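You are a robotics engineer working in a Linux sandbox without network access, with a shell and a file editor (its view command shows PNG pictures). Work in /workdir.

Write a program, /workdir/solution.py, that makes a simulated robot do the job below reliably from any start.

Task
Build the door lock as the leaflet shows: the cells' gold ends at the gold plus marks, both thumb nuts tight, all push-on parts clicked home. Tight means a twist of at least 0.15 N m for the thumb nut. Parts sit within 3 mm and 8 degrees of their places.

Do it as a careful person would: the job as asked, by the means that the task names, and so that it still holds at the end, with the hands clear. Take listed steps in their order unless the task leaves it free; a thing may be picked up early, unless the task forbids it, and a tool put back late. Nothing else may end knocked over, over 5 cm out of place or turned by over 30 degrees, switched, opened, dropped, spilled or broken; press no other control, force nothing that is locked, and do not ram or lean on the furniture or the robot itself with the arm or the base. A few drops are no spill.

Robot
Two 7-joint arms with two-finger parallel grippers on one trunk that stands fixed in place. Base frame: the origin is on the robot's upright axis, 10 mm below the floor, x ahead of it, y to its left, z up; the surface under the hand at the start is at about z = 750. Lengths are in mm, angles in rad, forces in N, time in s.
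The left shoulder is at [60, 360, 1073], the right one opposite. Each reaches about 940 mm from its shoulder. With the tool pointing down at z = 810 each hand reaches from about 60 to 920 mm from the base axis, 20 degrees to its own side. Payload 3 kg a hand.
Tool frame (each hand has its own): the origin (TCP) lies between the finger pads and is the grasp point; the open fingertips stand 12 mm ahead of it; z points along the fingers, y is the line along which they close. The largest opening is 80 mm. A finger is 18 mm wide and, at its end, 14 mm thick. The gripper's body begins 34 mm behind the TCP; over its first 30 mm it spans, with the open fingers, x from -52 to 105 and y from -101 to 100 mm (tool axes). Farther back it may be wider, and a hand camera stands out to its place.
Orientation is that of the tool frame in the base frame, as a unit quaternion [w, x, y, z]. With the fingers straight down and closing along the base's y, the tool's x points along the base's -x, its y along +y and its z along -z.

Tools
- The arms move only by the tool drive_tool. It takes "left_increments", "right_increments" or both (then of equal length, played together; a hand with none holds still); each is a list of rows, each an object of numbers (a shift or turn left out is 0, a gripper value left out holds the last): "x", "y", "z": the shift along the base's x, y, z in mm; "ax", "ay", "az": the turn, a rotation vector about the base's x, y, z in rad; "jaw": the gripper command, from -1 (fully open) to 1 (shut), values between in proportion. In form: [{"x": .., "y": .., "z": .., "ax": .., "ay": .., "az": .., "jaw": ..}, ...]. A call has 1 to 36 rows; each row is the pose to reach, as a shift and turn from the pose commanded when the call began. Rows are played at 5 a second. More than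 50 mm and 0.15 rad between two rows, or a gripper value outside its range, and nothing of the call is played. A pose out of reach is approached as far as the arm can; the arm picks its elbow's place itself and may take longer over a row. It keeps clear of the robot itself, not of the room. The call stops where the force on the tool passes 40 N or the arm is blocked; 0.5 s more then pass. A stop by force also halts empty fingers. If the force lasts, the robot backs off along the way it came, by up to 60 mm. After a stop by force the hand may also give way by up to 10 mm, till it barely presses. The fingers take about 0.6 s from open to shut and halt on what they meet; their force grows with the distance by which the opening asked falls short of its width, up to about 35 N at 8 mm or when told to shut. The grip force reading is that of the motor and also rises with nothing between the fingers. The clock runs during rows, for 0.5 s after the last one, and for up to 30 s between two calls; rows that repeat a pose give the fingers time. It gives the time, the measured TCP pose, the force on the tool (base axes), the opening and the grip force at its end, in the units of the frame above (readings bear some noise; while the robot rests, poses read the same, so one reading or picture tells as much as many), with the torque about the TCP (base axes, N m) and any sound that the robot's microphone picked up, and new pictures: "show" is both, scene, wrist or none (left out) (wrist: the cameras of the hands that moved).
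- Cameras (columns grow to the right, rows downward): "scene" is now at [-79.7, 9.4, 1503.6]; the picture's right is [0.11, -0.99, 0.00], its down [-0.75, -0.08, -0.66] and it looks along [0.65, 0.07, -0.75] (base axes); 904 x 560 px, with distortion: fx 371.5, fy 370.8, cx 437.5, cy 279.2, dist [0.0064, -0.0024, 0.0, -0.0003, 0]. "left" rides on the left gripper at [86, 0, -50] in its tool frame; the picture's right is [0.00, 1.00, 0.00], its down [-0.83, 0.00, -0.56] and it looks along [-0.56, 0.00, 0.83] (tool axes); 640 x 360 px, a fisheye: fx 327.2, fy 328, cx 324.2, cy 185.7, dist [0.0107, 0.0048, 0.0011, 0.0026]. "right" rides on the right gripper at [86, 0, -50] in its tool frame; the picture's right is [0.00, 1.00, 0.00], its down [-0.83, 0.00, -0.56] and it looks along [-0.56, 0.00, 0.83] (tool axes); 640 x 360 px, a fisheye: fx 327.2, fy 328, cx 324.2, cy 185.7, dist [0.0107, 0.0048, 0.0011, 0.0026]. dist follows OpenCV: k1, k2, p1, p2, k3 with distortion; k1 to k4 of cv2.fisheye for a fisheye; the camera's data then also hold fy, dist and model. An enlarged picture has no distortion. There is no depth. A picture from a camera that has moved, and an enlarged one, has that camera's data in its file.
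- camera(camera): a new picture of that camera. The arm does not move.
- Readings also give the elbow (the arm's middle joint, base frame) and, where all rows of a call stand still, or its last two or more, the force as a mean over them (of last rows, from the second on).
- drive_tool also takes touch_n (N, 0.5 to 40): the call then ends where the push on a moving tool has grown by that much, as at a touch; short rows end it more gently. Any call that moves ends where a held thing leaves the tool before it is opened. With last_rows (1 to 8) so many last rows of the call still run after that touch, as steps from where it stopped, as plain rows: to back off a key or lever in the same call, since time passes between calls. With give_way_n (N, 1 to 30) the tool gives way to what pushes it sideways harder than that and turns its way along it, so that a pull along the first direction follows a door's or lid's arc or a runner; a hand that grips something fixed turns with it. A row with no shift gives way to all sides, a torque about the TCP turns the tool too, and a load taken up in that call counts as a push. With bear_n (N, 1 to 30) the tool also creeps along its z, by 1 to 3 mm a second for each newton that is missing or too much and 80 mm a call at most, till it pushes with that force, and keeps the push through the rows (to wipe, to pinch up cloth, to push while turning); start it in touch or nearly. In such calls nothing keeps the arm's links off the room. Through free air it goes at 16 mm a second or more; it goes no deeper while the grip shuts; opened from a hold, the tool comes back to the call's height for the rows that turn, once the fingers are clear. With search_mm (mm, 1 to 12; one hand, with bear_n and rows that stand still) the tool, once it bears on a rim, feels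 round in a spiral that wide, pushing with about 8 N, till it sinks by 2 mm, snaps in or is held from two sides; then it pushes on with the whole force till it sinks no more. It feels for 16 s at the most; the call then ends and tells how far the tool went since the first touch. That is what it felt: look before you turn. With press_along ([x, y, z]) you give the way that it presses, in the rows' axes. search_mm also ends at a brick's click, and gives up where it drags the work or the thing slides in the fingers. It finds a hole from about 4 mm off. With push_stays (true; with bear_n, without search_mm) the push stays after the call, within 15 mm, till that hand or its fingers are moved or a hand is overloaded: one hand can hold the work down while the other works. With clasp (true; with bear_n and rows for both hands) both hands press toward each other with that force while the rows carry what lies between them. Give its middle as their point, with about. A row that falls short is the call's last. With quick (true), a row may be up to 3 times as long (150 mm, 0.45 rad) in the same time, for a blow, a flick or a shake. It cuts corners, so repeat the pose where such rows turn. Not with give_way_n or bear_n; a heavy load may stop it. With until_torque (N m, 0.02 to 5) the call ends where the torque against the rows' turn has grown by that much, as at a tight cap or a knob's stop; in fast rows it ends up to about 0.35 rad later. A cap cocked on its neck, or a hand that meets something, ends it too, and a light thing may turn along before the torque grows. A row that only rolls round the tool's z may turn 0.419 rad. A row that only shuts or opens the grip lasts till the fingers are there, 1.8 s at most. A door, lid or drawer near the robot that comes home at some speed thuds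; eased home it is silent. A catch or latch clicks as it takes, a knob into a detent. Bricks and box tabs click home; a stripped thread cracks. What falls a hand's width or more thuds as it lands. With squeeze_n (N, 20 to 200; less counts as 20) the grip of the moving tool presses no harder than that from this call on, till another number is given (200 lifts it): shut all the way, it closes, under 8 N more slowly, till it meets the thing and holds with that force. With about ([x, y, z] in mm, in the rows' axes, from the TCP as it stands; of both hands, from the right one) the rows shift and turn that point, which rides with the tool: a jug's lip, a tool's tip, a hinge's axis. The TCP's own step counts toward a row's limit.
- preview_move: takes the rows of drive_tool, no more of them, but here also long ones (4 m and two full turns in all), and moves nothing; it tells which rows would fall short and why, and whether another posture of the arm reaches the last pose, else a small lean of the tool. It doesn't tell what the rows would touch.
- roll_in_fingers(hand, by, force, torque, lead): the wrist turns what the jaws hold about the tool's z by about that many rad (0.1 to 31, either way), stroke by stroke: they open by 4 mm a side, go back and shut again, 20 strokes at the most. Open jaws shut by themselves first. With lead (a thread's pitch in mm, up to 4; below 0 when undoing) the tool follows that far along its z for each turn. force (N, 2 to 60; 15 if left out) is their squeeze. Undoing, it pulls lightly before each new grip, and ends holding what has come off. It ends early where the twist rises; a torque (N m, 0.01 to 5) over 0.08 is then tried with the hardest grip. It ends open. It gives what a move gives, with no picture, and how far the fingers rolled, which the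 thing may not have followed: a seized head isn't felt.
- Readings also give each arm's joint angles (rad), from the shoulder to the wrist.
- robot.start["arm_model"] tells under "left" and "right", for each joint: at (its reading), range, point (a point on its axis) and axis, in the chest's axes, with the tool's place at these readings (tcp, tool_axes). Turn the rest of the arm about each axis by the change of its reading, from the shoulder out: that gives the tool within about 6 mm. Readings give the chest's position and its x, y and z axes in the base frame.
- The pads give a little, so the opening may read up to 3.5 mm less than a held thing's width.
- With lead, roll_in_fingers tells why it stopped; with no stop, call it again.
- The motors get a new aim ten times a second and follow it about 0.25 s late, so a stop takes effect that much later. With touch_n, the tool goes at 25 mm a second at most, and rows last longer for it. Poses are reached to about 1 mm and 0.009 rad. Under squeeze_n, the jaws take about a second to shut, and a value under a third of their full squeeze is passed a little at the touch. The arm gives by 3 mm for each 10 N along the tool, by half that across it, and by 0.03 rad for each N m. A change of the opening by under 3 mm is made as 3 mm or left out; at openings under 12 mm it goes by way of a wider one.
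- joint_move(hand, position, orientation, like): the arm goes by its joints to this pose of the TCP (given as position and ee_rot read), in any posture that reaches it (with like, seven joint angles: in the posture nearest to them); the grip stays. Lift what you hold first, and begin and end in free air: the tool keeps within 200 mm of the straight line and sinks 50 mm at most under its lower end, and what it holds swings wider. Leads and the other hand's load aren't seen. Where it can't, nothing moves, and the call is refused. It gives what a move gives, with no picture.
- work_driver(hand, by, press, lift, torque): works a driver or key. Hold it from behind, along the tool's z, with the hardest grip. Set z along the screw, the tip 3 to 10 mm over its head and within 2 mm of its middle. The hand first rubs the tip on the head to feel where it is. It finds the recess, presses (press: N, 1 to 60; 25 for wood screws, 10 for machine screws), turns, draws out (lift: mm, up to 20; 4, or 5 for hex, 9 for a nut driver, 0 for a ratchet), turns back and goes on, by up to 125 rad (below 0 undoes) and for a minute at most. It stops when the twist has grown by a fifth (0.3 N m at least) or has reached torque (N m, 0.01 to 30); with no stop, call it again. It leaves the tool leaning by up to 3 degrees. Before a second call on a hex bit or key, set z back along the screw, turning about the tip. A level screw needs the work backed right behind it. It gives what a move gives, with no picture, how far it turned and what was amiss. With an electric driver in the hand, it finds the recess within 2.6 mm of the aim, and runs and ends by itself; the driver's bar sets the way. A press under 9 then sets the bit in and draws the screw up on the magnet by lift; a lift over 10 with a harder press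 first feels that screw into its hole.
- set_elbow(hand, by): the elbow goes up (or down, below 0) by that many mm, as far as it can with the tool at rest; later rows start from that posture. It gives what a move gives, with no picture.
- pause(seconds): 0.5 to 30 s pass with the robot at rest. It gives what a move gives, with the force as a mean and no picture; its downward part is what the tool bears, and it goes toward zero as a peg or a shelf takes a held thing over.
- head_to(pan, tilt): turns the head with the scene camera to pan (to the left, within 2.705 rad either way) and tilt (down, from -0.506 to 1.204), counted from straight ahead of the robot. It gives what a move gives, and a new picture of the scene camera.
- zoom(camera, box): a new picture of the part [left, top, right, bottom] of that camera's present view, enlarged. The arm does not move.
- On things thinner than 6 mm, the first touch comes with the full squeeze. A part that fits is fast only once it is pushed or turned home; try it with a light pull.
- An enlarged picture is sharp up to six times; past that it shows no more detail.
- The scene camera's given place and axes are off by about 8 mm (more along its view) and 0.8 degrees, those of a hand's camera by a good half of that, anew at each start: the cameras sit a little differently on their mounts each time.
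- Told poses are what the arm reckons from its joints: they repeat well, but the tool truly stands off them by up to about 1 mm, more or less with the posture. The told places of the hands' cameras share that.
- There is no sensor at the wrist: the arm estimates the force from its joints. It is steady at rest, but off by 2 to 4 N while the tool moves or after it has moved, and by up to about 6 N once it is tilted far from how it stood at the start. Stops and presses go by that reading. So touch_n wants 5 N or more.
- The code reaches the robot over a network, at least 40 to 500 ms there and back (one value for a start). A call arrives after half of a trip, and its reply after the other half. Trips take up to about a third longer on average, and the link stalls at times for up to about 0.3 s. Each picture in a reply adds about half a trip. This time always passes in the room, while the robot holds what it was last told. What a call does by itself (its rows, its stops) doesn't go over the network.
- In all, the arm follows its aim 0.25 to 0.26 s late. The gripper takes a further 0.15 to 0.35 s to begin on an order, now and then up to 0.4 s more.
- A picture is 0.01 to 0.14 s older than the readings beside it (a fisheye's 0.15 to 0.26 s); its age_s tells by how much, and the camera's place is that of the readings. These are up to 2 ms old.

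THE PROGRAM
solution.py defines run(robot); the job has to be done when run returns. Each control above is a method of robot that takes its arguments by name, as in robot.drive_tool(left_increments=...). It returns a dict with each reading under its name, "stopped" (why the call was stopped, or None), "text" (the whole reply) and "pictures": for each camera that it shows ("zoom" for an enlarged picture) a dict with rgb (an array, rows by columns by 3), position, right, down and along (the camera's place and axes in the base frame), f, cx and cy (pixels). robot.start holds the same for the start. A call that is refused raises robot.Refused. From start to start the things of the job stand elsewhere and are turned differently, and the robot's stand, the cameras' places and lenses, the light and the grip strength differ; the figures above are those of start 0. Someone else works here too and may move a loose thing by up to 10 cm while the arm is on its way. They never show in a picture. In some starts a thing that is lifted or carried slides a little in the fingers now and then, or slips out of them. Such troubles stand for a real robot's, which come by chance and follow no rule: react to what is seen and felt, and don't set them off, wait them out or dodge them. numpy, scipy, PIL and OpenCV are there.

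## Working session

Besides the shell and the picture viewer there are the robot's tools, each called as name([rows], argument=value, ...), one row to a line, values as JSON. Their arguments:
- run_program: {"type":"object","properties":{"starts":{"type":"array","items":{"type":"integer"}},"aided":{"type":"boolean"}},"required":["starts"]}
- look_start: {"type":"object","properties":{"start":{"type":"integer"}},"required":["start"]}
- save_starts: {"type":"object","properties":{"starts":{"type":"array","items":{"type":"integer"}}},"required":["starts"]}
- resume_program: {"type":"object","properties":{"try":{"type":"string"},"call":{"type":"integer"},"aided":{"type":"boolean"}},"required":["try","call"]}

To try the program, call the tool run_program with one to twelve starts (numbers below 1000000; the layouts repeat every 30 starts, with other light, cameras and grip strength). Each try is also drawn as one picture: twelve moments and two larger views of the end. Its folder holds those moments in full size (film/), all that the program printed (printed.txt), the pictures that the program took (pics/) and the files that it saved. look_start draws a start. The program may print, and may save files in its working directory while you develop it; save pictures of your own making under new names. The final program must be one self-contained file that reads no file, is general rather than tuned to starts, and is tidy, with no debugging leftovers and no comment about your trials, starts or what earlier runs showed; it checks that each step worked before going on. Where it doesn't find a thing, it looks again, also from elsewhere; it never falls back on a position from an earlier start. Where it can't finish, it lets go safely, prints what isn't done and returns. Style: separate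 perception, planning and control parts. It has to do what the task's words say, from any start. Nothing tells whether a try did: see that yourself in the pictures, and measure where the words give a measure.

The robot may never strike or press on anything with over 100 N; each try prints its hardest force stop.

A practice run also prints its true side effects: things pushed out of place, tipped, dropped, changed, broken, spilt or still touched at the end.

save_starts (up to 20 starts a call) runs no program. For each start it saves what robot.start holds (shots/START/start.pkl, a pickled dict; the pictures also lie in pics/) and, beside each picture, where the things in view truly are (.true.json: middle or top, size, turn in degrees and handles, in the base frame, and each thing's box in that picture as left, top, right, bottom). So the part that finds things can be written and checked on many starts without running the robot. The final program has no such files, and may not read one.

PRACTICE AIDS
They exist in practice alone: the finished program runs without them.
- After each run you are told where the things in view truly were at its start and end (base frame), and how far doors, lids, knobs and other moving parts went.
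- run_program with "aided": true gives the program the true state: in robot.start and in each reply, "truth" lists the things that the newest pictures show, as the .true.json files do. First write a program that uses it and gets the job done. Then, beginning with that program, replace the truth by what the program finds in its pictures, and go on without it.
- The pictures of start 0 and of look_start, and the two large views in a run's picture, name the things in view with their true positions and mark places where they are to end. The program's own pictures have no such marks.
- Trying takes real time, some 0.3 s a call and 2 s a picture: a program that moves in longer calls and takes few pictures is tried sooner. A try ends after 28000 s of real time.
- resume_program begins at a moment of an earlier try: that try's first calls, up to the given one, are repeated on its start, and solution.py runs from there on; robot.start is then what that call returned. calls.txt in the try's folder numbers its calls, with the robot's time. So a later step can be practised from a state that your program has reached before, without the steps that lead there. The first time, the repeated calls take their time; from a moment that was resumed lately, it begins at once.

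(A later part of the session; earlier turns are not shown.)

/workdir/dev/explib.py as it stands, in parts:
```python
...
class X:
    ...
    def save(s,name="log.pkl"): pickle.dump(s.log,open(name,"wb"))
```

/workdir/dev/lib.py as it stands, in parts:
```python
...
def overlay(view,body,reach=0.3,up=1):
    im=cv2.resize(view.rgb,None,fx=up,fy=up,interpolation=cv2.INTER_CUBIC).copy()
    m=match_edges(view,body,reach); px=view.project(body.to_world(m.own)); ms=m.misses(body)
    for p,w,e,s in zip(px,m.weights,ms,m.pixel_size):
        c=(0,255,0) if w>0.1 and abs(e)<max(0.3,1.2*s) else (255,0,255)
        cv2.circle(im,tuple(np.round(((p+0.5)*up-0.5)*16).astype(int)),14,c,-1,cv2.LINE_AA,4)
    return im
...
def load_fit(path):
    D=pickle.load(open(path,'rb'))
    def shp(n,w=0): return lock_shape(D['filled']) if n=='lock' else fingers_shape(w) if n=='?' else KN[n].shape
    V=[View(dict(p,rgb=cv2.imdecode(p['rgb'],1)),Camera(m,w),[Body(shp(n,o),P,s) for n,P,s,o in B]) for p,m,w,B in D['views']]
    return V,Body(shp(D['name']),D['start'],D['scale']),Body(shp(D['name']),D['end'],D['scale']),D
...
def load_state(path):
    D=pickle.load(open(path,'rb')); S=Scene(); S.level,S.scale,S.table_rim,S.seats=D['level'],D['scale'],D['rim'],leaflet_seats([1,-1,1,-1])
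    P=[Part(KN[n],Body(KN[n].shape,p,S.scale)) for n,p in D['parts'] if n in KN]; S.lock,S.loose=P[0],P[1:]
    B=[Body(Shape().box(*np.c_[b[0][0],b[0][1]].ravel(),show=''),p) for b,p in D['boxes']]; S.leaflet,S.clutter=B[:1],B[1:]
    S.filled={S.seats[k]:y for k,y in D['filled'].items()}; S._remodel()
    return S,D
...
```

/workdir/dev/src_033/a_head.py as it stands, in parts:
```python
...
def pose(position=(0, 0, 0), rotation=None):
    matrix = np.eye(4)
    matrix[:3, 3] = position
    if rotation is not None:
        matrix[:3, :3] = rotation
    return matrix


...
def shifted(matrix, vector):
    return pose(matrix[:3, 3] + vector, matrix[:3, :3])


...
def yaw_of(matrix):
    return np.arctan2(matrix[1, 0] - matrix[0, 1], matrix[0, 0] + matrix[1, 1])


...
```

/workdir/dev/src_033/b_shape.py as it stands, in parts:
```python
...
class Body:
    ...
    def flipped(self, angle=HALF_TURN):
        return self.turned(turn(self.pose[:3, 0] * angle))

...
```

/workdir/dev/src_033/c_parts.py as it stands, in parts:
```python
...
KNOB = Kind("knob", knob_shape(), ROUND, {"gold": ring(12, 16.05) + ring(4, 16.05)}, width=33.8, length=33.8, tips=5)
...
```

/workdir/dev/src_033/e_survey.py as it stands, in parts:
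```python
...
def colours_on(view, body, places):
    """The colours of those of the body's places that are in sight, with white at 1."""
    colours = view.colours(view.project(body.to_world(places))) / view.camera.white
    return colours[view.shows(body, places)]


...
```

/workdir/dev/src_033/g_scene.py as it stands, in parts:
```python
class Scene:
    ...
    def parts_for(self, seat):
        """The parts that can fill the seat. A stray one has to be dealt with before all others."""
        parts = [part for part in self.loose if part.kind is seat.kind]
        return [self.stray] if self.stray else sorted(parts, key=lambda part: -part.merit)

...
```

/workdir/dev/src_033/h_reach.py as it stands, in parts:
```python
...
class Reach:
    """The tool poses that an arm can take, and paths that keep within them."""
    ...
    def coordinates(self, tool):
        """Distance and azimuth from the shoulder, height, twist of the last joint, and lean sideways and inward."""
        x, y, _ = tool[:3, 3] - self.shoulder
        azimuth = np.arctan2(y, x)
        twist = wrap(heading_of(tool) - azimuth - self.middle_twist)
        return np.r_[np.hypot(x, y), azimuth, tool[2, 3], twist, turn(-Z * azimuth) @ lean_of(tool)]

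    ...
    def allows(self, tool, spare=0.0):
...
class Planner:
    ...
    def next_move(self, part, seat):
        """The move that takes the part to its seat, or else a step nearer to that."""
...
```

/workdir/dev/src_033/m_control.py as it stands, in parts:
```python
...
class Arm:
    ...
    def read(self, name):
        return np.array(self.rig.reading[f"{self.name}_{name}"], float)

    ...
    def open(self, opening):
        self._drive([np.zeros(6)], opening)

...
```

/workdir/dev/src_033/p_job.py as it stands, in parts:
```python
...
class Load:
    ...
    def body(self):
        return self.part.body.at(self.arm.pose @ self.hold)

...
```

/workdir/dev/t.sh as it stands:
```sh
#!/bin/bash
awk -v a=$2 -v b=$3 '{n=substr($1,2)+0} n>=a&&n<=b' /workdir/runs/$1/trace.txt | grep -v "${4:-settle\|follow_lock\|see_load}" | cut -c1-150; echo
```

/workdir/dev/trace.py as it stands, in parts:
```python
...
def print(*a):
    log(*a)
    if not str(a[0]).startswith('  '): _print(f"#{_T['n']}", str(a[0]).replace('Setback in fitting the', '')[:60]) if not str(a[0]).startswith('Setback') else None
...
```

```bash
cd /workdir && cat > dev/sinks.py <<'E'
import sys,re,glob,collections,numpy as np
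first=collections.defaultdict(list)
for f in sorted(sum((glob.glob(f'/workdir/runs/{r}_start*/trace.txt') for r in sys.argv[1:]),[])):
    seq=[]
    for l in open(f):
        if ' took ' in l or 'sighting' in l or 'follow_lock' in l: seq=[]
        m=re.search(r'(lower|press|feel) ([\d.]+) (\w+) \[([^\]]*)\]',l)
        if m: seq.append((m[1][0]+(m[2][:-2] if m[1]=='press' else ''),float(m[4].split()[2])))
        if 'snap' in l: seq.append(('SNAP',0))
        if 'passed its limit' in l: seq.append(('STOP',float(re.search(r'at (\d+) N',l)[1])))
        m=re.search(r'sunk (.*) (True|False)',l)
        if m:
            first[m[1]].append(seq[0][1])
            if (len(seq)>1 and m[1] not in('button','knob','battery cover')) or m[2]=='False' or any(s[0]=='STOP' for s in seq): print(f.split('/')[3][9:],l.split()[0],m[1],m[2],' '.join(f'{a}:{b}' for a,b in seq))
for k,v in first.items(): print(k,len(v),np.percentile(v,[0,10,50,90,100]).round(1))
E
python dev/sinks.py 031 033
```

```text
19 #471 button False l:4.5 p33:2.3
19 #530 relay True l:5.0 p9:0.1 l:0.1
19 #693 cell True l:7.0 p9:5.2 l:5.1
20 #146 sensor True l:3.2 p9:1.6 l:1.3
20 #687 cell True l:7.3 p9:6.3 l:6.0
22 #767 cell True l:7.0 p9:6.9 l:6.8 p16:4.2 l:4.3
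24 #724 cell True l:7.5 p9:6.4 l:6.4
25 #511 button True l:4.1 STOP:55.0 p33:0.1
26 #237 motor True l:5.9 p9:2.3 l:2.3
26 #588 relay False l:3.8 p9:3.6 l:3.5 p16:3.6 l:3.6
26 #606 relay False l:3.5 p9:3.5 l:3.5 p16:3.6 l:3.5
26 #623 relay False l:3.8 p9:3.8 l:3.8 p16:3.5 l:3.7
27 #760 cell True l:6.7 p9:5.8 l:5.7
27 #834 cell True l:6.9 p9:6.0 l:6.0
28 #272 motor True l:6.3 p9:3.0 l:3.0
28 #665 relay False l:3.9 p9:3.9 l:3.9 p16:3.9 l:3.9
28 #903 cell True l:6.7 p9:6.3 l:6.3
29 #454 thumb nut True l:8.8 p9:8.6 l:8.5 p16:3.5 l:3.5
29 #790 battery cover False l:8.9
120 #695 cell True l:7.1 p9:6.1 l:6.1
121 #228 sensor True l:4.1 p9:4.0 l:4.1 STOP:91.0 p16:1.3 l:1.3
121 #322 thumb nut True l:7.5 p9:2.9 l:2.9
123 #194 sensor True STOP:41.0 l:2.5
123 #230 motor False l:5.0 p9:4.9 l:4.9 p16:4.9 l:4.9
123 #243 motor False l:4.9 p9:4.9 l:4.9 p16:4.8 l:4.8
123 #258 motor False l:8.0 p9:8.0 l:8.0 p16:7.7 l:7.7
124 #677 cell True l:6.9 p9:6.9 l:6.8 p16:4.5 l:4.5
125 #201 motor True l:6.5 p9:3.1 l:3.1
125 #674 cell True l:7.2 p9:7.1 l:7.1 p16:3.6 l:3.6
127 #667 cell True l:6.6 p9:6.2 l:6.2
127 #749 cell True l:7.3 p9:7.3 l:7.3 p16:4.3 l:4.3
127 #813 battery cover False l:10.1
127 #820 battery cover False l:10.3
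128 #214 sensor True l:5.4 p9:5.3 l:5.3 p16:4.1 l:2.7
128 #253 motor True l:4.4 p9:4.4 l:4.4 p16:4.3 l:4.2
128 #335 thumb nut True l:8.8 p9:5.1 l:5.1
128 #471 thumb nut False l:11.7 p9:11.7 l:11.7 p16:11.8 l:11.8
128 #487 thumb nut False l:11.8 p9:11.7 l:11.8 p16:11.6 l:11.6
128 #504 thumb nut False l:11.8 p9:11.8 l:11.7 p16:11.8 l:11.9
128 #1095 cell True l:6.8 p9:4.8 l:4.8
128 #1132 cell True l:6.7 p9:6.2 l:6.2
130 #67 circuit board True l:6.5 p9:6.3 l:6.3 p16:1.8 l:1.8
130 #88 deadbolt True l:12.6 p9:11.8 l:1.1
circuit board 24 [-0.4 -0.2  0.3  1.3  6.5]
deadbolt 24 [-0.5  0.   0.4  0.8 12.6]
yellow gear 23 [-1.1 -0.6 -0.3  0.3  1.1]
white gear 23 [-0.6 -0.4 -0.2  0.2  0.6]
black gear 23 [-0.6 -0.4  0.1  0.6  0.9]
sensor 22 [ 0.4  0.9  2.   4.  41. ]
motor 25 [1.6 2.2 3.2 6.1 8. ]
gear cover 21 [-0.5 -0.2  0.2  0.6  1.1]
thumb nut 45 [ 3.   3.3  4.5  8.3 11.8]
button 22 [0.2 0.7 1.2 3.5 4.5]
knob 21 [0.9 1.1 1.4 1.8 1.9]
relay 26 [-0.6  0.2  1.6  3.8  5. ]
buzzer 21 [-0.5  0.3  0.9  1.5  3.1]
cell 84 [2.6 4.  5.6 6.9 7.5]
battery cover 23 [ 0.6  0.7  1.2  7.5 10.3]
```

```bash
cd /workdir && grep -h "inspect knob" runs/03[13]_start*/trace.txt | awk '{printf "%s ", $NF}'; echo; dev/t.sh 033_start122 150 215 | head -30; grep -hE "Setback" runs/033_start122/trace.txt | cut -c1-120 | tail -3; dev/t.sh 033_start130 0 150 "settle\|see_load" | head -60
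```

```text
0.96 0.84 0.88 0.96 0.88 0.95 0.94 1.0 0.88 0.85 0.98 0.95 0.94 0.9 0.89 0.78 0.84 0.84 0.86 0.81 0.84 0.9 0.9 0.8 
#155 315s        lower 18.4 True [-0.5 -0.5  0.2] [-1.2 -0.3  0.9]
#155 315s      sunk black gear True [-0.5 -0.5  0.2]
#159 318s      inspect black gear [-0.2  0.2  0.1] [3 1 4] sup 0.78
#159 318s == 5 sensor real 452
#159 318s   move sensor left [553. 254. 748.] -> [561. 239. 743.] lean 0.44 cost 23.9 weak 18.2 w 12 tilt 1.57 0.19
#162 326s      spot sensor [ 0.  -1.2  0.4] 0 sup 1.0 col 1.0
#162 326s      took False width 28.1 0.0
#162 326s   move sensor right [569. 263. 748.] -> [560. 218. 743.] lean 0.94 cost 23.8 weak 15.6 w 12 tilt 1.57 0.19
#167 343s      spot sensor [0.8 1.  0.4] 0 sup 1.0 col 1.0
#169 347s Setback in fitting the sensor: the right arm was stopped: stopped in row 8 (right hand): the force on the tool changed by as much as was ask
#180 358s   survey 14 of 14 lock 1.51 []
#180 358s == 5 sensor real 501
#180 358s   move sensor left [553. 254. 748.] -> [561. 239. 743.] lean 0.44 cost 23.9 weak 18.2 w 12 tilt 1.57 0.19
#183 380s      spot sensor [ 0.  -1.3 -0.1] 0 sup 1.0 col 1.0
#183 380s      took False width 28.1 0.0
#183 380s   move sensor right [569. 263. 748.] -> [560. 218. 743.] lean 0.94 cost 23.8 weak 15.6 w 12 tilt 1.57 0.19
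#188 397s      spot sensor [0.8 0.9 0.3] 0 sup 1.0 col 1.0
#191 402s Setback in fitting the sensor: the right arm was stopped: stopped in row 2 (right hand): the force on the tool changed by as much as was ask
#202 412s   survey 14 of 14 lock 1.51 []
#202 412s == 5 sensor real 557
#202 412s   move sensor left [553. 254. 748.] -> [561. 239. 743.] lean 0.44 cost 23.8 weak 18.2 w 12 tilt 1.57 0.19
#205 434s      spot sensor [-0.1 -1.2  0.2] 0 sup 1.0 col 1.0
#205 434s      took False width 28.1 0.0
#205 434s   move sensor right [569. 263. 749.] -> [561. 239. 743.] lean 0.94 cost 23.5 weak 15.6 w 12 tilt 1.57 0.19
#210 451s      spot sensor [ 0.7  1.9 -0.1] 0 sup 1.0 col 1.0
#214 457s Setback in fitting the sensor: the right arm fell short of its aim

#299 669s Setback in fitting the sensor: the right arm was stopped: stopped in row 8 (right hand): the force on the tool
#320 723s Setback in fitting the sensor: the right arm was stopped: stopped in row 8 (right hand): the force on the tool
#341 778s Setback in fitting the sensor: the right arm was stopped: stopped in row 8 (right hand): the force on the tool
#11 8s   survey 0 of 0 lock 1.4 []
#27 51s   ready 19 748.6 0.983 [True, False, True, False] []
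#27 51s == 0 circuit board real 156
#27 51s   move case left [845.  69. 749.] -> [440.   0. 749.] lean 0.44 cost 6.4 weak 1.9 w 10 tilt 0.0 0.0
#32 79s      spot case [-1.  -0.   0.5] -5 sup 0.72 col 1.0
#35 83s      take lock [-0.1 -0.  -0.1] [0 0 0] sup 0.68
#37 85s      took True width -0.1 36.0
#41 102s        lower 36.9 True [ -0.4   1.1 -32.9] [ -2.3   0.3 -10.3]
#44 105s   move circuit board left [659. 341. 749.] -> seat lean 0.0 cost 5.9 weak 1.6 w 14 tilt 0.0 0.0
#47 112s      spot circuit board [-3.2  1.2 -1.3] -6 sup 0.77 col 1.0
#50 115s      take circuit board [0.2 0.2 0.4] [ 0 -1  5] sup 0.76
#52 117s      took True width -1.9 36.1
#56 125s      follow_lock lock [ 0.   0.  -0.2] [0 4 0] sup 0.73
#56 125s      follow_lock lock [ 0.2 -0.8 -0.2] [0 4 0] sup 0.73
#58 129s        lower 12.8 True [ 0.7 -0.8  6.5] [ 0.3 -0.5  0.8]
#60 131s        press 9.0 None [ 0.6 -0.6  6.3] [ 0.1 -0.3  0.9]
#61 132s        lower 9.3 True [ 0.5 -0.6  6.3] [ 0.2 -0.7  0.5]
#66 136s        press 16.0 None [-0.1 -0.5  1.8] [0.  1.6 1.5]
#67 138s        lower 4.8 True [-0.3 -0.5  1.8] [0.  0.2 0.8]
#67 138s      sunk circuit board True [-0.3 -0.5  1.8]
#70 140s      follow_lock lock [ 0.1 -0.2 -0. ] [0 1 2] sup 0.68
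#70 140s      follow_lock lock [ 0.1 -0.2 -0. ] [0 1 2] sup 0.68
#71 140s      inspect circuit board [-0.6  0.  -0. ] [0 1 5] sup 0.82
#71 140s == 1 deadbolt real 235
#71 140s   move deadbolt left [531. 327. 749.] -> seat lean 0.0 cost 2.7 weak 0.0 w 10 tilt 0.0 0.0
#73 144s      spot deadbolt [ 0.4 -4.  -0.4] -5 sup 0.94 col 1.0
#76 148s      take deadbolt [-0.1  0.  -0.2] [0 2 0] sup 0.96
#78 149s      took True width 0.8 35.8
#82 157s      follow_lock lock [ 0.3 -0.6 -0.8] [ 1 -1  7] sup 0.71
#82 157s      follow_lock lock [ 0.3 -0.6 -0.8] [ 1 -1  7] sup 0.71
#84 162s        lower 18.0 True [ 0.  -0.2 12.6] [-0.8  0.6 -0.5]
#87 164s        press 9.0 None [-0.1  0.5 11.8] [-1.4  0.3 -1.8]
#88 167s        lower 14.8 True [0.2 0.5 1.1] [-0.5  0.5  0.3]
#88 167s      sunk deadbolt True [0.2 0.5 1.1]
#91 170s      follow_lock lock [-0.1 -0.1 -0.5] [1 0 0] sup 0.68
#91 170s      follow_lock lock [ 0.  -1.  -0.5] [ 1 -1  0] sup 0.68
#92 170s      inspect deadbolt [-0.2 -0.3  0. ] [-3  6 17] sup 0.85
#92 170s == 2 yellow gear real 266
#92 170s   move yellow gear left [730. 560. 749.] -> seat lean 0.0 cost 2.9 weak 0.0 w 12 tilt 0.0 0.0
#95 178s      spot yellow gear [ 3.8  0.8 -0.6] -15 sup 0.9 col 1.0
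#98 182s      take yellow gear [ 0.1 -0.  -0.2] [0 0 0] sup 0.9
#100 183s      took True width -1.7 36.1
#102 188s    ! drive_tool stopped in row 21 (left hand): the held thing left the tool; the commanded pose is now the measured one
#102 188s    DROP yellow gear [532.1, 48.0, 810.9]
#102 193s Setback in fitting the yellow gear: the left arm was stopped: stopped in row 21 (left hand): the held thing left the tool; the commanded pos
#114 201s   survey 17 of 17 lock 1.46 [('yellow gear', 0.95)]
#114 201s == 2 yellow gear real 319
#121 225s      follow_lock lock [-0.2  2.5  0.2] [  0   0 -11] sup 0.67
#121 225s      follow_lock lock [ 0.  -1.2  0.3] [ 0  0 -9] sup 0.71
#121 225s   hunt yellow gear [551.  66.] 14s at [547.  70.   8.] tilt 1.88 sup 0.72 col 0.93
#121 225s   move yellow gear left [556.  67. 759.] -> [565. 320. 754.] lean 0.44 cost 34.6 weak 25.3 w 23 tilt 1.88 0.5
#123 243s      spot yellow gear [-0.2  0.3 -0.1] 1 sup 0.9 col 1.0
#126 247s      take yellow gear [-0.1 -0.1 -0.1] [-2 -1  1] sup 0.9
#128 249s Setback in fitting the yellow gear: the fingers did not close on the yellow gear as they should
#139 256s   survey 17 of 17 lock 1.45 [('yellow gear', 0.92)]
#139 256s == 2 yellow gear real 418
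#146 280s      follow_lock lock [2.  2.  0.1] [ 0  0 -7] sup 0.68
#146 280s      follow_lock lock [0.3 0.7 0. ] [ 0  0 12] sup 0.65
#146 280s   hunt yellow gear [549.  75.] 12s at [548.  70.   8.] tilt 1.88 sup 0.72 col 0.96
#146 280s   move yellow gear left [556.  67. 759.] -> [525. 240. 754.] lean 0.44 cost 34.5 weak 25.3 w 23 tilt 1.88 0.5
```

```bash
cd /workdir && export OMP_NUM_THREADS=1; dev/t.sh 033_start130 147 330 "settle\|see_load\|follow_lock\|==\|survey\|spot\| take " | head -40; python - <<'E'
exec(open('/workdir/dev/lib.py').read())
ims=[]
for f in ['033_start130/fits/0126_take','033_start122/fits/0167_spot','033_start121/fits/0572_inspect','033_start131/fits/0465_inspect']:
    V,a,b,D=load_fit('/workdir/runs/'+f+'.pkl')
    for v in V: ims.append(overlay(v,b))
    if 'insp' in f: print(colours_on(V[0],b,KNOB.patches['gold']).mean(0))
V,a,b,D=load_fit(sorted(glob.glob('/workdir/runs/033_start122/fits/02*_take.pkl'))[0]); ims.append(overlay(V[1],b))
save(ims,3,size=480)
E
```

```text
#154 305s Setback in fitting the yellow gear: the fingers did not close on the yellow gear as they should
#173 341s   hunt yellow gear [547.  71.] 13s at [548.  70.   8.] tilt 1.89 sup 0.71 col 0.95
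#173 341s   move yellow gear left [556.  67. 759.] -> [525. 240. 754.] lean 0.44 cost 33.4 weak 25.3 w 23 tilt 1.89 0.51
#180 365s Setback in fitting the yellow gear: the fingers did not close on the yellow gear as they should
#198 398s   hunt yellow gear [548.  70.] 13s at [547.  70.   8.] tilt 1.88 sup 0.71 col 0.95
#198 398s   move yellow gear left [556.  67. 759.] -> [545. 300. 754.] lean 0.44 cost 34.2 weak 25.3 w 23 tilt 1.88 0.5
#205 422s Setback in fitting the yellow gear: the fingers did not close on the yellow gear as they should
#224 458s   hunt yellow gear [549.  67.] 12s at [547.  70.   8.] tilt 1.88 sup 0.71 col 0.96
#224 458s   move yellow gear left [556.  67. 759.] -> [584. 320. 754.] lean 0.44 cost 33.8 weak 25.3 w 23 tilt 1.88 0.5
#231 481s Setback in fitting the yellow gear: the fingers did not close on the yellow gear as they should
#249 514s   hunt yellow gear [547.  71.] 12s at [547.  71.   8.] tilt 1.89 sup 0.72 col 0.95
#249 514s   move yellow gear left [555.  68. 759.] -> [525. 240. 754.] lean 0.44 cost 32.7 weak 25.3 w 23 tilt 1.89 0.51
#256 537s Setback in fitting the yellow gear: the fingers did not close on the yellow gear as they should
#275 572s   hunt yellow gear [548.  71.] 12s at [547.  71.   8.] tilt 1.88 sup 0.72 col 0.96
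#275 572s   move yellow gear left [556.  68. 759.] -> [524. 240. 754.] lean 0.44 cost 33.2 weak 25.3 w 23 tilt 1.88 0.5
#282 596s Setback in fitting the yellow gear: the fingers did not close on the yellow gear as they should
#300 628s   hunt yellow gear [548.  72.] 13s at [547.  72.   8.] tilt 1.88 sup 0.73 col 0.96
#300 628s   move yellow gear left [556.  69. 759.] -> [544. 280. 754.] lean 0.44 cost 33.0 weak 25.3 w 23 tilt 1.88 0.5
#307 651s      took True width -3.8 35.9
#309 661s        lower 23.0 True [  0.2   0.3 -20.5] [-2.1 -0.3 -1.1]
#319 678s   hunt yellow gear [541. 280.] 13s at [551. 281.   9.] tilt 0.00 sup 0.72 col 0.97
#319 678s   move yellow gear left [551. 281. 748.] -> seat lean 0.0 cost 2.9 weak 0.0 w 12 tilt 0.0 0.0
#326 699s      took True width -1.7 36.0
#327 699s    ! drive_tool stopped in row 10 (left hand): the held thing left the tool; the commanded pose is now the measured one
#327 699s    DROP yellow gear [537.7, 169.8, 800.4]
#327 702s Setback in fitting the yellow gear: the left arm was stopped: stopped in row 10 (left hand): the held thing left the tool; the commanded pos
#330 709s Not done: yellow gear, white gear, black gear, sensor, motor, gear cover, thumb nut, thumb nut, button, knob, relay, buzzer, cell, cell, cel
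#330 709s end real 920

[1.226 1.127 0.963]
[0.622 0.552 0.451]Traceback (most recent call last):
  File "<stdin>", line 7, in <module>
IndexError: list index out of range
```

View /tmp/a.png

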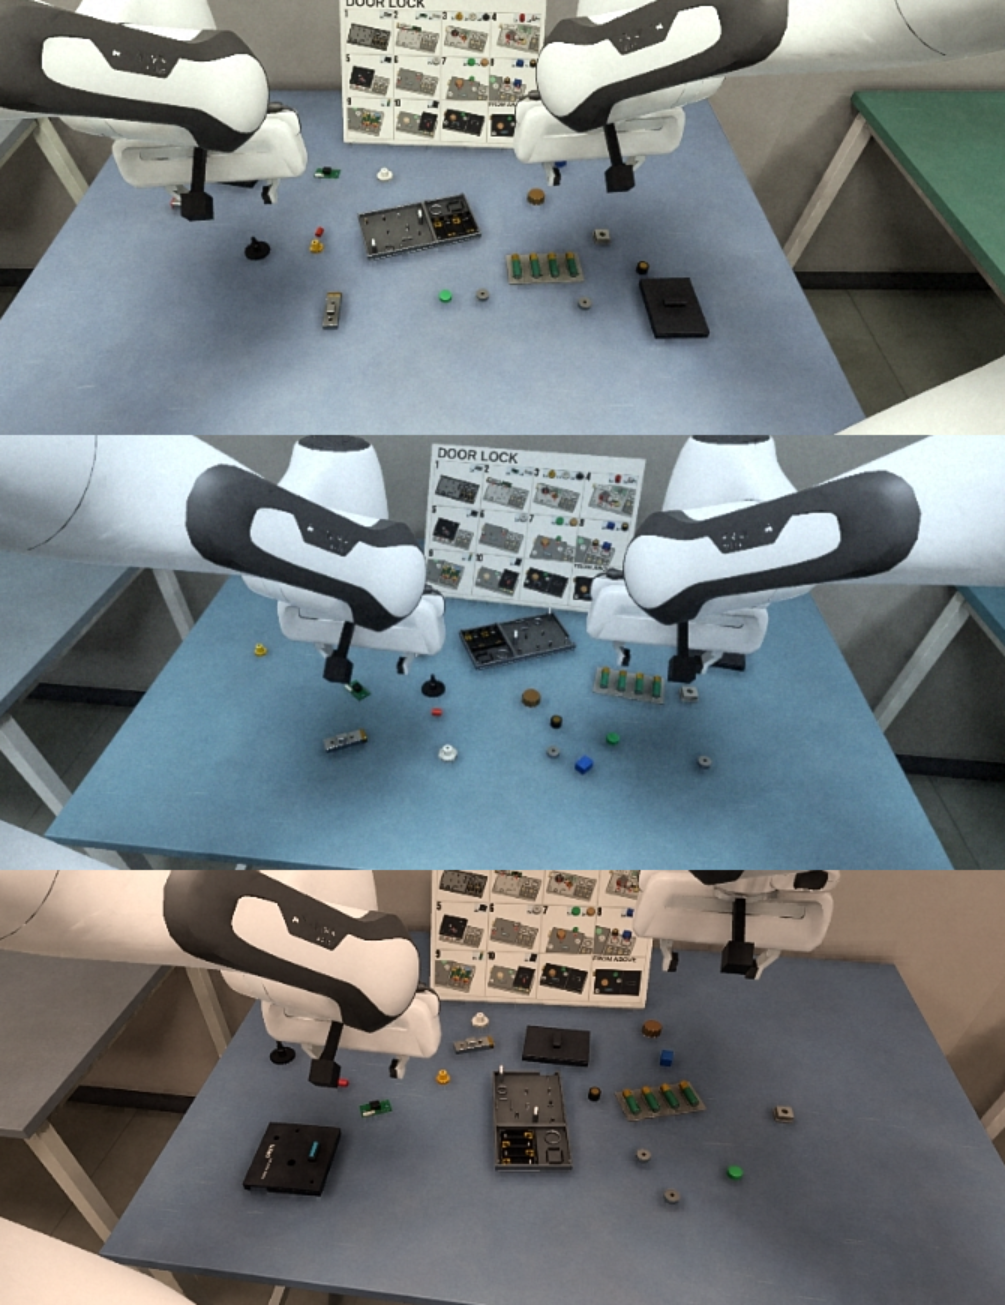

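```bash
cd /workdir && export OMP_NUM_THREADS=1; dev/t.sh 033_start122 162 180 xx | cut -c1-220; sed -n 163,172p runs/033_start122/calls.txt; ls runs/033_start122/film; python - <<'E'
exec(open('/workdir/dev/lib.py').read())
S,D=load_state('/workdir/runs/033_start122/state/159.pkl'); R=[Reach(1),Reach(-1)]
p=S.parts_for(S.seats[5])[0]; p.body=p.body.flipped(); m=Planner(S,R).next_move(p,S.seats[5]); t=p.body.pose@m.grip.pose
print(m.reach.coordinates(t),m.reach.coordinates(m.goal@m.grip.pose),[m.reach.allows(shifted(t,Z*h),s) for h in (0,55) for s in (5,10,20,30)])
print(yaw_of(t), p.body.pose[:3,2])
V,a,b,D=load_fit('/workdir/runs/033_start122/fits/0167_spot.pkl')
fs=sorted(glob.glob('/workdir/runs/033_start122/film/*'))
save([overlay(V[0],b)]+[cv2.imread(f)[...,::-1] for f in fs[6:11]],3,size=520)
E
```

```text
#162 326s      spot sensor [ 0.  -1.2  0.4] 0 sup 1.0 col 1.0
#162 326s      took False width 28.1 0.0
#162 326s   move sensor right [569. 263. 748.] -> [560. 218. 743.] lean 0.94 cost 23.8 weak 15.6 w 12 tilt 1.57 0.19
#164 334s      settle left [-0.05 -0.56 -0.27  2.47 -0.15  1.22 -0.23] 
#167 343s      spot sensor [0.8 1.  0.4] 0 sup 1.0 col 1.0
#169 347s Setback in fitting the sensor: the right arm was stopped: stopped in row 8 (right hand): the force on the tool changed by as much as was ask
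#171 357s      settle right [ 0.09 -0.58 -0.4   2.47 -0.23  1.23 -0.17] 
#180 358s   survey 14 of 14 lock 1.51 []
#180 358s == 5 sensor real 501
#180 358s   move sensor left [553. 254. 748.] -> [561. 239. 743.] lean 0.44 cost 23.9 weak 18.2 w 12 tilt 1.57 0.19

163 332.0 s drive_tool
164 333.7 s drive_tool
165 338.6 s drive_tool
166 342.8 s drive_tool
167 343.0 s zoom
168 344.9 s drive_tool
169 347.1 s drive_tool
170 352.1 s drive_tool
171 356.6 s drive_tool
172 357.9 s head_to
00_0s.png
01_41s.png
02_92s.png
03_118s.png
04_170s.png
05_219s.png
06_306s.png
07_378s.png
08_495s.png
09_607s.png
10_735s.png
11_787s.png
[789.399   0.893 757.983   2.02   -0.31   -0.888   0.   ] [759.69    0.852 760.554  -0.067   0.29   -0.331  -0.   ] [np.True_, np.True_, np.True_, np.False_, np.True_, np.True_, np.True_, np.False_]
-2.5832890087185674 [-0.849 -0.529 -0.   ]
```

View /tmp/a.png

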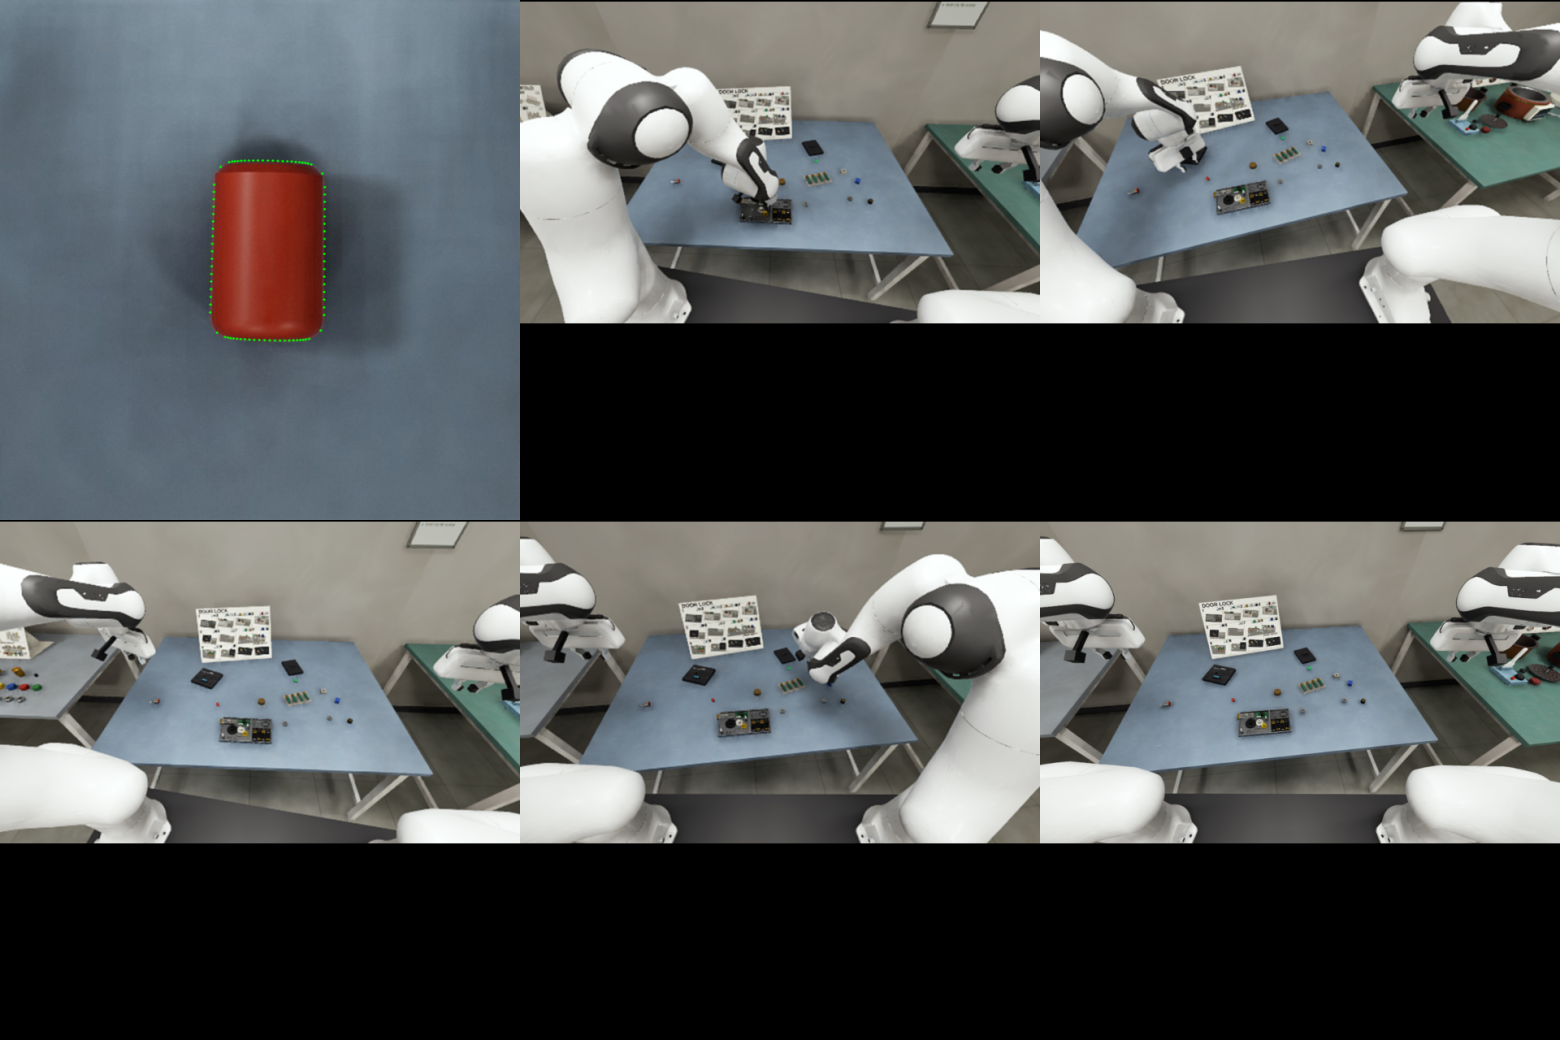

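```bash
cd /workdir && for f in runs/03[013]_start*/trace.txt runs/028_start*/trace.txt; do awk -v f=$f '/ move /{m=$0} /took|Setback/{if(m~/lean 0.(9|7)/){split(m,a,"lean"); print substr(f,6,12), $1, substr(a[2],1,45), "=>", $3,$4,$9,$10,$11,$12; m=""}}' $f; done | grep -v start122 | cut -c1-130 | head -30; grep -h Setback runs/033_start122/trace.txt | cut -c45-110; grep -h "take sensor" runs/033_start122/trace.txt
```

```text
031_start21/ #139  0.94 cost 12.2 weak 6.2 w 12 tilt 1.57 0.19 => took True    
031_start24/ #174  0.94 cost 13.7 weak 7.7 w 12 tilt 1.64 0.26 => took True    
031_start24/ #588  0.7 cost 7.8 weak 0.0 w 25 tilt 0.0 0.0 => took True    
031_start25/ #766  0.7 cost 7.5 weak 1.6 w 14 tilt 0.0 0.0 => took True    
031_start26/ #149  0.94 cost 13.2 weak 7.0 w 11 tilt 1.57 0.19 => took True    
031_start27/ #241  0.94 cost 12.7 weak 7.3 w 12 tilt 1.62 0.24 => took True    
031_start29/ #145  0.94 cost 11.2 weak 6.3 w 11 tilt 1.57 0.19 => took True    
031_start29/ #199  0.94 cost 11.3 weak 6.3 w 11 tilt 1.57 0.19 => took True    
033_start123 #568  0.7 cost 7.4 weak 0.0 w 35 tilt 0.0 0.0 => took True    
033_start125 #455  0.7 cost 7.6 weak 0.0 w 22 tilt 0.0 0.0 => took True    
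033_start126 #794  0.7 cost 6.6 weak 0.0 w 38 tilt 0.0 0.0 => took True    
028_start12/ #107  0.7 cost 5.8 weak 0.0 => took True    
028_start2/t #138  0.7 cost 6.1 weak 0.0 => took True    
028_start2/t #796  0.7 cost 8.0 weak 0.0 => took True    
028_start3/t #492  0.7 cost 7.3 weak 0.0 => took True    
028_start5/t #485  0.7 cost 7.8 weak 0.0 => took True    
 the white gear is not where it was
 right arm was stopped: stopped in row 8 (right hand): the force o
 right arm was stopped: stopped in row 2 (right hand): the force o
 right arm fell short of its aim
 right arm was stopped: stopped in row 8 (right hand): the force o
 right arm was stopped: stopped in row 8 (right hand): the force o
 right arm was stopped: stopped in row 8 (right hand): the force o
 right arm was stopped: stopped in row 8 (right hand): the force o
 right arm was stopped: stopped in row 8 (right hand): the force o
 right arm was stopped: stopped in row 8 (right hand): the force o
```

```bash
cd /workdir && for s in 126 128; do echo "== $s"; grep -hE "Setback|DROP|hunt|twist False|sunk.*False|!.*force|survey" runs/033_start$s/trace.txt | sed 's/Setback in fitting the//' | cut -c1-135 | head -48; done
```

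```text
== 126
#11 8s   survey 0 of 0 lock 1.5 []
#346 624s  thumb nut: the thumb nut is not where it was
#357 631s   survey 10 of 10 lock 1.44 []
#450 788s      twist False None 3.997 2 [ 0.13  0.7   0.65  2.09 -0.75  0.6  -2.18]
#460 822s      twist False None 3.997 3 [ 0.1   0.71  0.68  2.1  -0.79  0.6  -2.15]
#470 860s      twist False None 3.997 3 [ 0.26  0.64  0.52  2.11 -0.62  0.54 -1.26]
#480 886s      twist False None 3.997 2 [ 0.09  0.71  0.7   2.1  -0.81  0.62 -2.15]
#490 922s      twist False None 3.997 3 [ 0.09  0.71  0.69  2.09 -0.81  0.62 -2.12]
#500 956s      twist False None 3.997 3 [ 0.09  0.71  0.69  2.1  -0.82  0.61 -2.14]
#510 992s      twist False None 3.997 3 [ 0.09  0.71  0.69  2.1  -0.81  0.61 -2.13]
#520 1018s      twist False None 3.997 2 [ 0.08  0.72  0.7   2.1  -0.82  0.62 -2.14]
#530 1046s      twist False None 3.997 2 [ 0.08  0.71  0.7   2.1  -0.82  0.62 -2.14]
#814 1491s  battery cover: the case is not where it was
#832 1513s   survey 1 of 1 lock 1.37 []
#839 1549s   hunt battery cover [619.  60.] 26s at [620.  60.  11.] tilt 0.00 sup 0.70 col 0.75
#849 1589s  battery cover: the case is not where it was
#868 1614s   survey 1 of 1 lock 1.37 []
#875 1649s   hunt battery cover [620.  60.] 26s at [620.  60.  11.] tilt 0.00 sup 0.72 col 0.72
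#885 1689s  battery cover: the case is not where it was
#903 1712s   survey 1 of 1 lock 1.36 []
#910 1747s   hunt battery cover [620.  61.] 26s at [621.  60.  11.] tilt 0.00 sup 0.72 col 0.76
#920 1786s  battery cover: the case is not where it was
#938 1809s   survey 1 of 1 lock 1.36 []
#945 1845s   hunt battery cover [619.  60.] 26s at [620.  60.  11.] tilt 0.00 sup 0.72 col 0.78
#955 1885s  battery cover: the case is not where it was
#974 1909s   survey 1 of 1 lock 1.36 []
#981 1944s   hunt battery cover [620.  61.] 25s at [620.  60.  11.] tilt 0.00 sup 0.72 col 0.74
#991 1984s  battery cover: the case is not where it was
#1009 2006s   survey 1 of 1 lock 1.35 []
#1016 2041s   hunt battery cover [620.  60.] 26s at [620.  59.  11.] tilt 0.00 sup 0.72 col 0.75
#1026 2082s  battery cover: the case is not where it was
#1044 2105s   survey 1 of 1 lock 1.37 []
#1051 2140s   hunt battery cover [618.  59.] 28s at [618.  59.  11.] tilt 0.00 sup 0.72 col 0.78
#1061 2182s  battery cover: the case is not where it was
#1079 2205s   survey 1 of 1 lock 1.36 []
#1086 2240s   hunt battery cover [619.  60.] 25s at [619.  59.  10.] tilt 0.00 sup 0.71 col 0.94
#1096 2279s  battery cover: the case is not where it was
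== 128
#11 8s   survey 0 of 0 lock 1.47 []
#295 552s    DROP thumb nut [490.4, 15.1, 802.1]
#295 553s  thumb nut: the left arm was stopped: stopped in row 5 (left hand): the held thing left the tool; the commanded pose is now t
#307 562s   survey 11 of 11 lock 1.42 [('thumb nut', 0.97)]
#313 586s   hunt thumb nut [ 495. -157.] 8s at [ 495. -158.    6.] tilt 0.01 sup 0.81 col 0.96
#338 636s  thumb nut: the case is not where it was
#349 645s   survey 10 of 10 lock 1.4 [('thumb nut', 1.08)]
#471 852s      sunk thumb nut False [ 0.8  0.8 11.8]
#487 870s      sunk thumb nut False [ 0.8  0.6 11.6]
#504 889s      sunk thumb nut False [ 0.7  0.6 11.9]
#505 890s  thumb nut: the thumb nut does not go into its seat
#523 912s   survey 10 of 10 lock 1.42 [('thumb nut', 1.03)]
#530 940s   hunt thumb nut [518. -12.] 12s at [517. -23.  10.] tilt 1.17 sup 0.56 col 0.85
#536 969s  thumb nut: the thumb nut is not where it was
#547 977s   survey 10 of 10 lock 1.41 [('thumb nut', 1.0)]
#554 1003s   hunt thumb nut [518. -11.] 12s at [508. -30.  16.] tilt 1.94 sup 0.47 col 0.99
#561 1030s   hunt thumb nut [471.  67.] 13s at [463.  67.   6.] tilt 3.08 sup 0.69 col 0.78
#585 1107s   hunt thumb nut [540. 120.] 13s at [540. 120.   6.] tilt 3.09 sup 0.70 col 0.79
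#605 1162s   hunt thumb nut [560. 181.] 13s at [567. 176.  14.] tilt 1.82 sup 0.38 col 0.96
#613 1195s   hunt thumb nut [471.  67.] 13s at [493.  63.  50.] tilt 2.11 sup 0.27 col 1.00
#620 1224s   hunt thumb nut [416. 113.] 13s at [386. 145.  34.] tilt 1.04 sup 0.40 col 0.97
#627 1252s   hunt thumb nut [410.  38.] 13s at [456.  89.  12.] tilt 1.76 sup 0.38 col 0.94
#634 1281s   hunt thumb nut [356. 118.] 13s at [350.  89.   2.] tilt 0.11 sup 0.49 col 0.95
#641 1309s   hunt thumb nut [523. -30.] 13s at [517. -23.  10.] tilt 1.13 sup 0.53 col 0.83
#648 1336s   hunt thumb nut [350.  43.] 12s at [348.  88.   4.] tilt 0.01 sup 0.65 col 0.97
#648 1336s  thumb nut: no way was found to bring the thumb nut to its seat
#660 1376s   survey 10 of 10 lock 1.42 [('thumb nut', 1.08)]
#667 1403s   hunt thumb nut [516. -23.] 13s at [517. -23.  10.] tilt 1.12 sup 0.55 col 0.85
#674 1430s   hunt thumb nut [348.  88.] 12s at [349.  88.   4.] tilt 0.01 sup 0.66 col 1.00
#674 1430s  thumb nut: no way was found to bring the thumb nut to its seat
#686 1470s   survey 10 of 10 lock 1.41 [('thumb nut', 1.1)]
#693 1496s   hunt thumb nut [517. -22.] 13s at [508. -31.  15.] tilt 1.99 sup 0.51 col 1.00
#700 1523s   hunt thumb nut [349.  88.] 12s at [350.  88.   2.] tilt 0.11 sup 0.51 col 0.98
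#707 1551s   hunt thumb nut [357. 117.] 12s at [349.  89.   4.] tilt 0.01 sup 0.60 col 0.90
#707 1551s  thumb nut: no way was found to bring the thumb nut to its seat
#719 1592s   survey 10 of 10 lock 1.4 [('thumb nut', 1.18)]
#726 1617s   hunt thumb nut [564. 181.] 12s at [561. 180.  12.] tilt 1.59 sup 0.69 col 0.50
#735 1652s   hunt thumb nut [349.  89.] 13s at [350.  88.   3.] tilt 0.11 sup 0.53 col 0.98
#742 1680s   hunt thumb nut [357. 117.] 12s at [351.  88.   3.] tilt 0.10 sup 0.57 col 0.88
#742 1680s  thumb nut: no way was found to bring the thumb nut to its seat
#754 1721s   survey 10 of 10 lock 1.41 [('thumb nut', 1.1)]
#761 1747s   hunt thumb nut [563. 181.] 12s at [562. 179.  11.] tilt 1.58 sup 0.69 col 0.50
#887 1959s      twist False None 3.997 2 [ 0.14  0.42  0.52  2.52 -0.72  0.32 -2.15]
```

```bash
cd /workdir && export OMP_NUM_THREADS=1; dev/t.sh 033_start126 420 545 "settle" | cut -c1-120 | grep -v "twist False"; dev/t.sh 033_start126 808 814 "settle\|see_load"; dev/t.sh 033_start128 333 338 "settle\|see_load"; python - <<'E'
exec(open('/workdir/dev/lib.py').read())
ims=[]
for f in ['033_start126/fits/0814_follow','033_start128/fits/0338_follow','033_start128/fits/0530_hunt','033_start128/fits/0648_hunt','033_start128/fits/0605_hunt','033_start128/fits/0726_hunt']:
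    V,a,b,D=load_fit(glob.glob('/workdir/runs/'+f+'*')[0])
    ims.append(overlay(V[0],b))
save(ims,3,size=560)
E
```

```text
#420 737s      tighten thumb nut [ 1.  -0.   0.2] [ 0 -2  0] sup 0.71
#427 747s      tighten thumb nut [-0.5  0.3 -1. ] [0 1 0] sup 0.76
#434 756s      tighten thumb nut [-0.2 -0.1 -0.7] [ 2 -1  0] sup 0.82
#441 765s      tighten thumb nut [-0.7  0.2 -0.4] [2 2 0] sup 0.73
#448 774s      tighten thumb nut [0.2 0.3 0.7] [ 0 -1  0] sup 0.82
#458 803s      tighten thumb nut [-0.3  0.  -0.4] [1 0 0] sup 0.82
#468 837s      tighten thumb nut [-0.5  0.   0.1] [0 0 0] sup 0.79
#478 874s      tighten thumb nut [0.2 0.5 0.2] [-1 -2  0] sup 0.76
#488 902s      tighten thumb nut [-0.6  0.  -0.3] [-1  0  0] sup 0.8
#498 937s      tighten thumb nut [-0.   0.3  0. ] [1 0 0] sup 0.8
#508 971s      tighten thumb nut [-0.3  0.2  0.1] [ 0 -2  0] sup 0.8
#518 1007s      tighten thumb nut [-0.8  0.4 -0.3] [0 0 0] sup 0.8
#528 1034s      tighten thumb nut [-1.   0.2  0.1] [-1  2  0] sup 0.64
#538 1061s      tighten thumb nut [-0.   0.5  0. ] [-1  1  0] sup 0.68
#540 1062s    ! roll_in_fingers stopped: the twist at the wrist rose to the torque asked for
#540 1074s      twist True the twist at the wrist rose to the torque asked for 0.035 2 [ 0.84  0.54 -0.02  2.16  0.03  0
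#542 1075s      follow_lock lock [-4.2  4.1 -0.7] [ -2  -3 -34] sup 0.67
#542 1075s      follow_lock lock [ 0.9  0.4 -0.6] [-2 -3  6] sup 0.66
#543 1075s      inspect thumb nut [-0.2 -0.4 -0.2] [2 0 0] sup 0.91
#543 1075s == 10 button real 1448
#543 1075s   move button right [ 796. -364.  738.] -> seat lean 0.0 cost 2.9 weak 0.0 w 22 tilt 0.0 0.0

#808 1483s      take battery cover [ 0.3  0.2 -0.3] [-1 -3 -1] sup 0.88
#810 1485s      took True width -0.6 27.4
#810 1485s      sighting 60.0
#814 1491s      follow_lock lock [ 0.2 -0.4 -0.3] [-1  1 -6] sup 0.42
#814 1491s      follow_lock lock [-0.3  0.1 -0.3] [-1  1 -6] sup 0.42
#814 1491s Setback in fitting the battery cover: the case is not where it was

#334 632s        press 9.0 None [-0.3 -0.4  5.1] [-0.7 -4.2  0.2]
#335 633s        lower 8.1 True [-0.3 -0.4  5.1] [-0.4 -4.1 -0.4]
#335 633s      sunk thumb nut True [-0.3 -0.4  5.1]
#338 636s      follow_lock lock [-0.1 -0.1  0.8] [0 0 1] sup 0.49
#338 636s      follow_lock lock [0.2 0.9 1. ] [0 0 8] sup 0.4
#338 636s Setback in fitting the thumb nut: the case is not where it was
```

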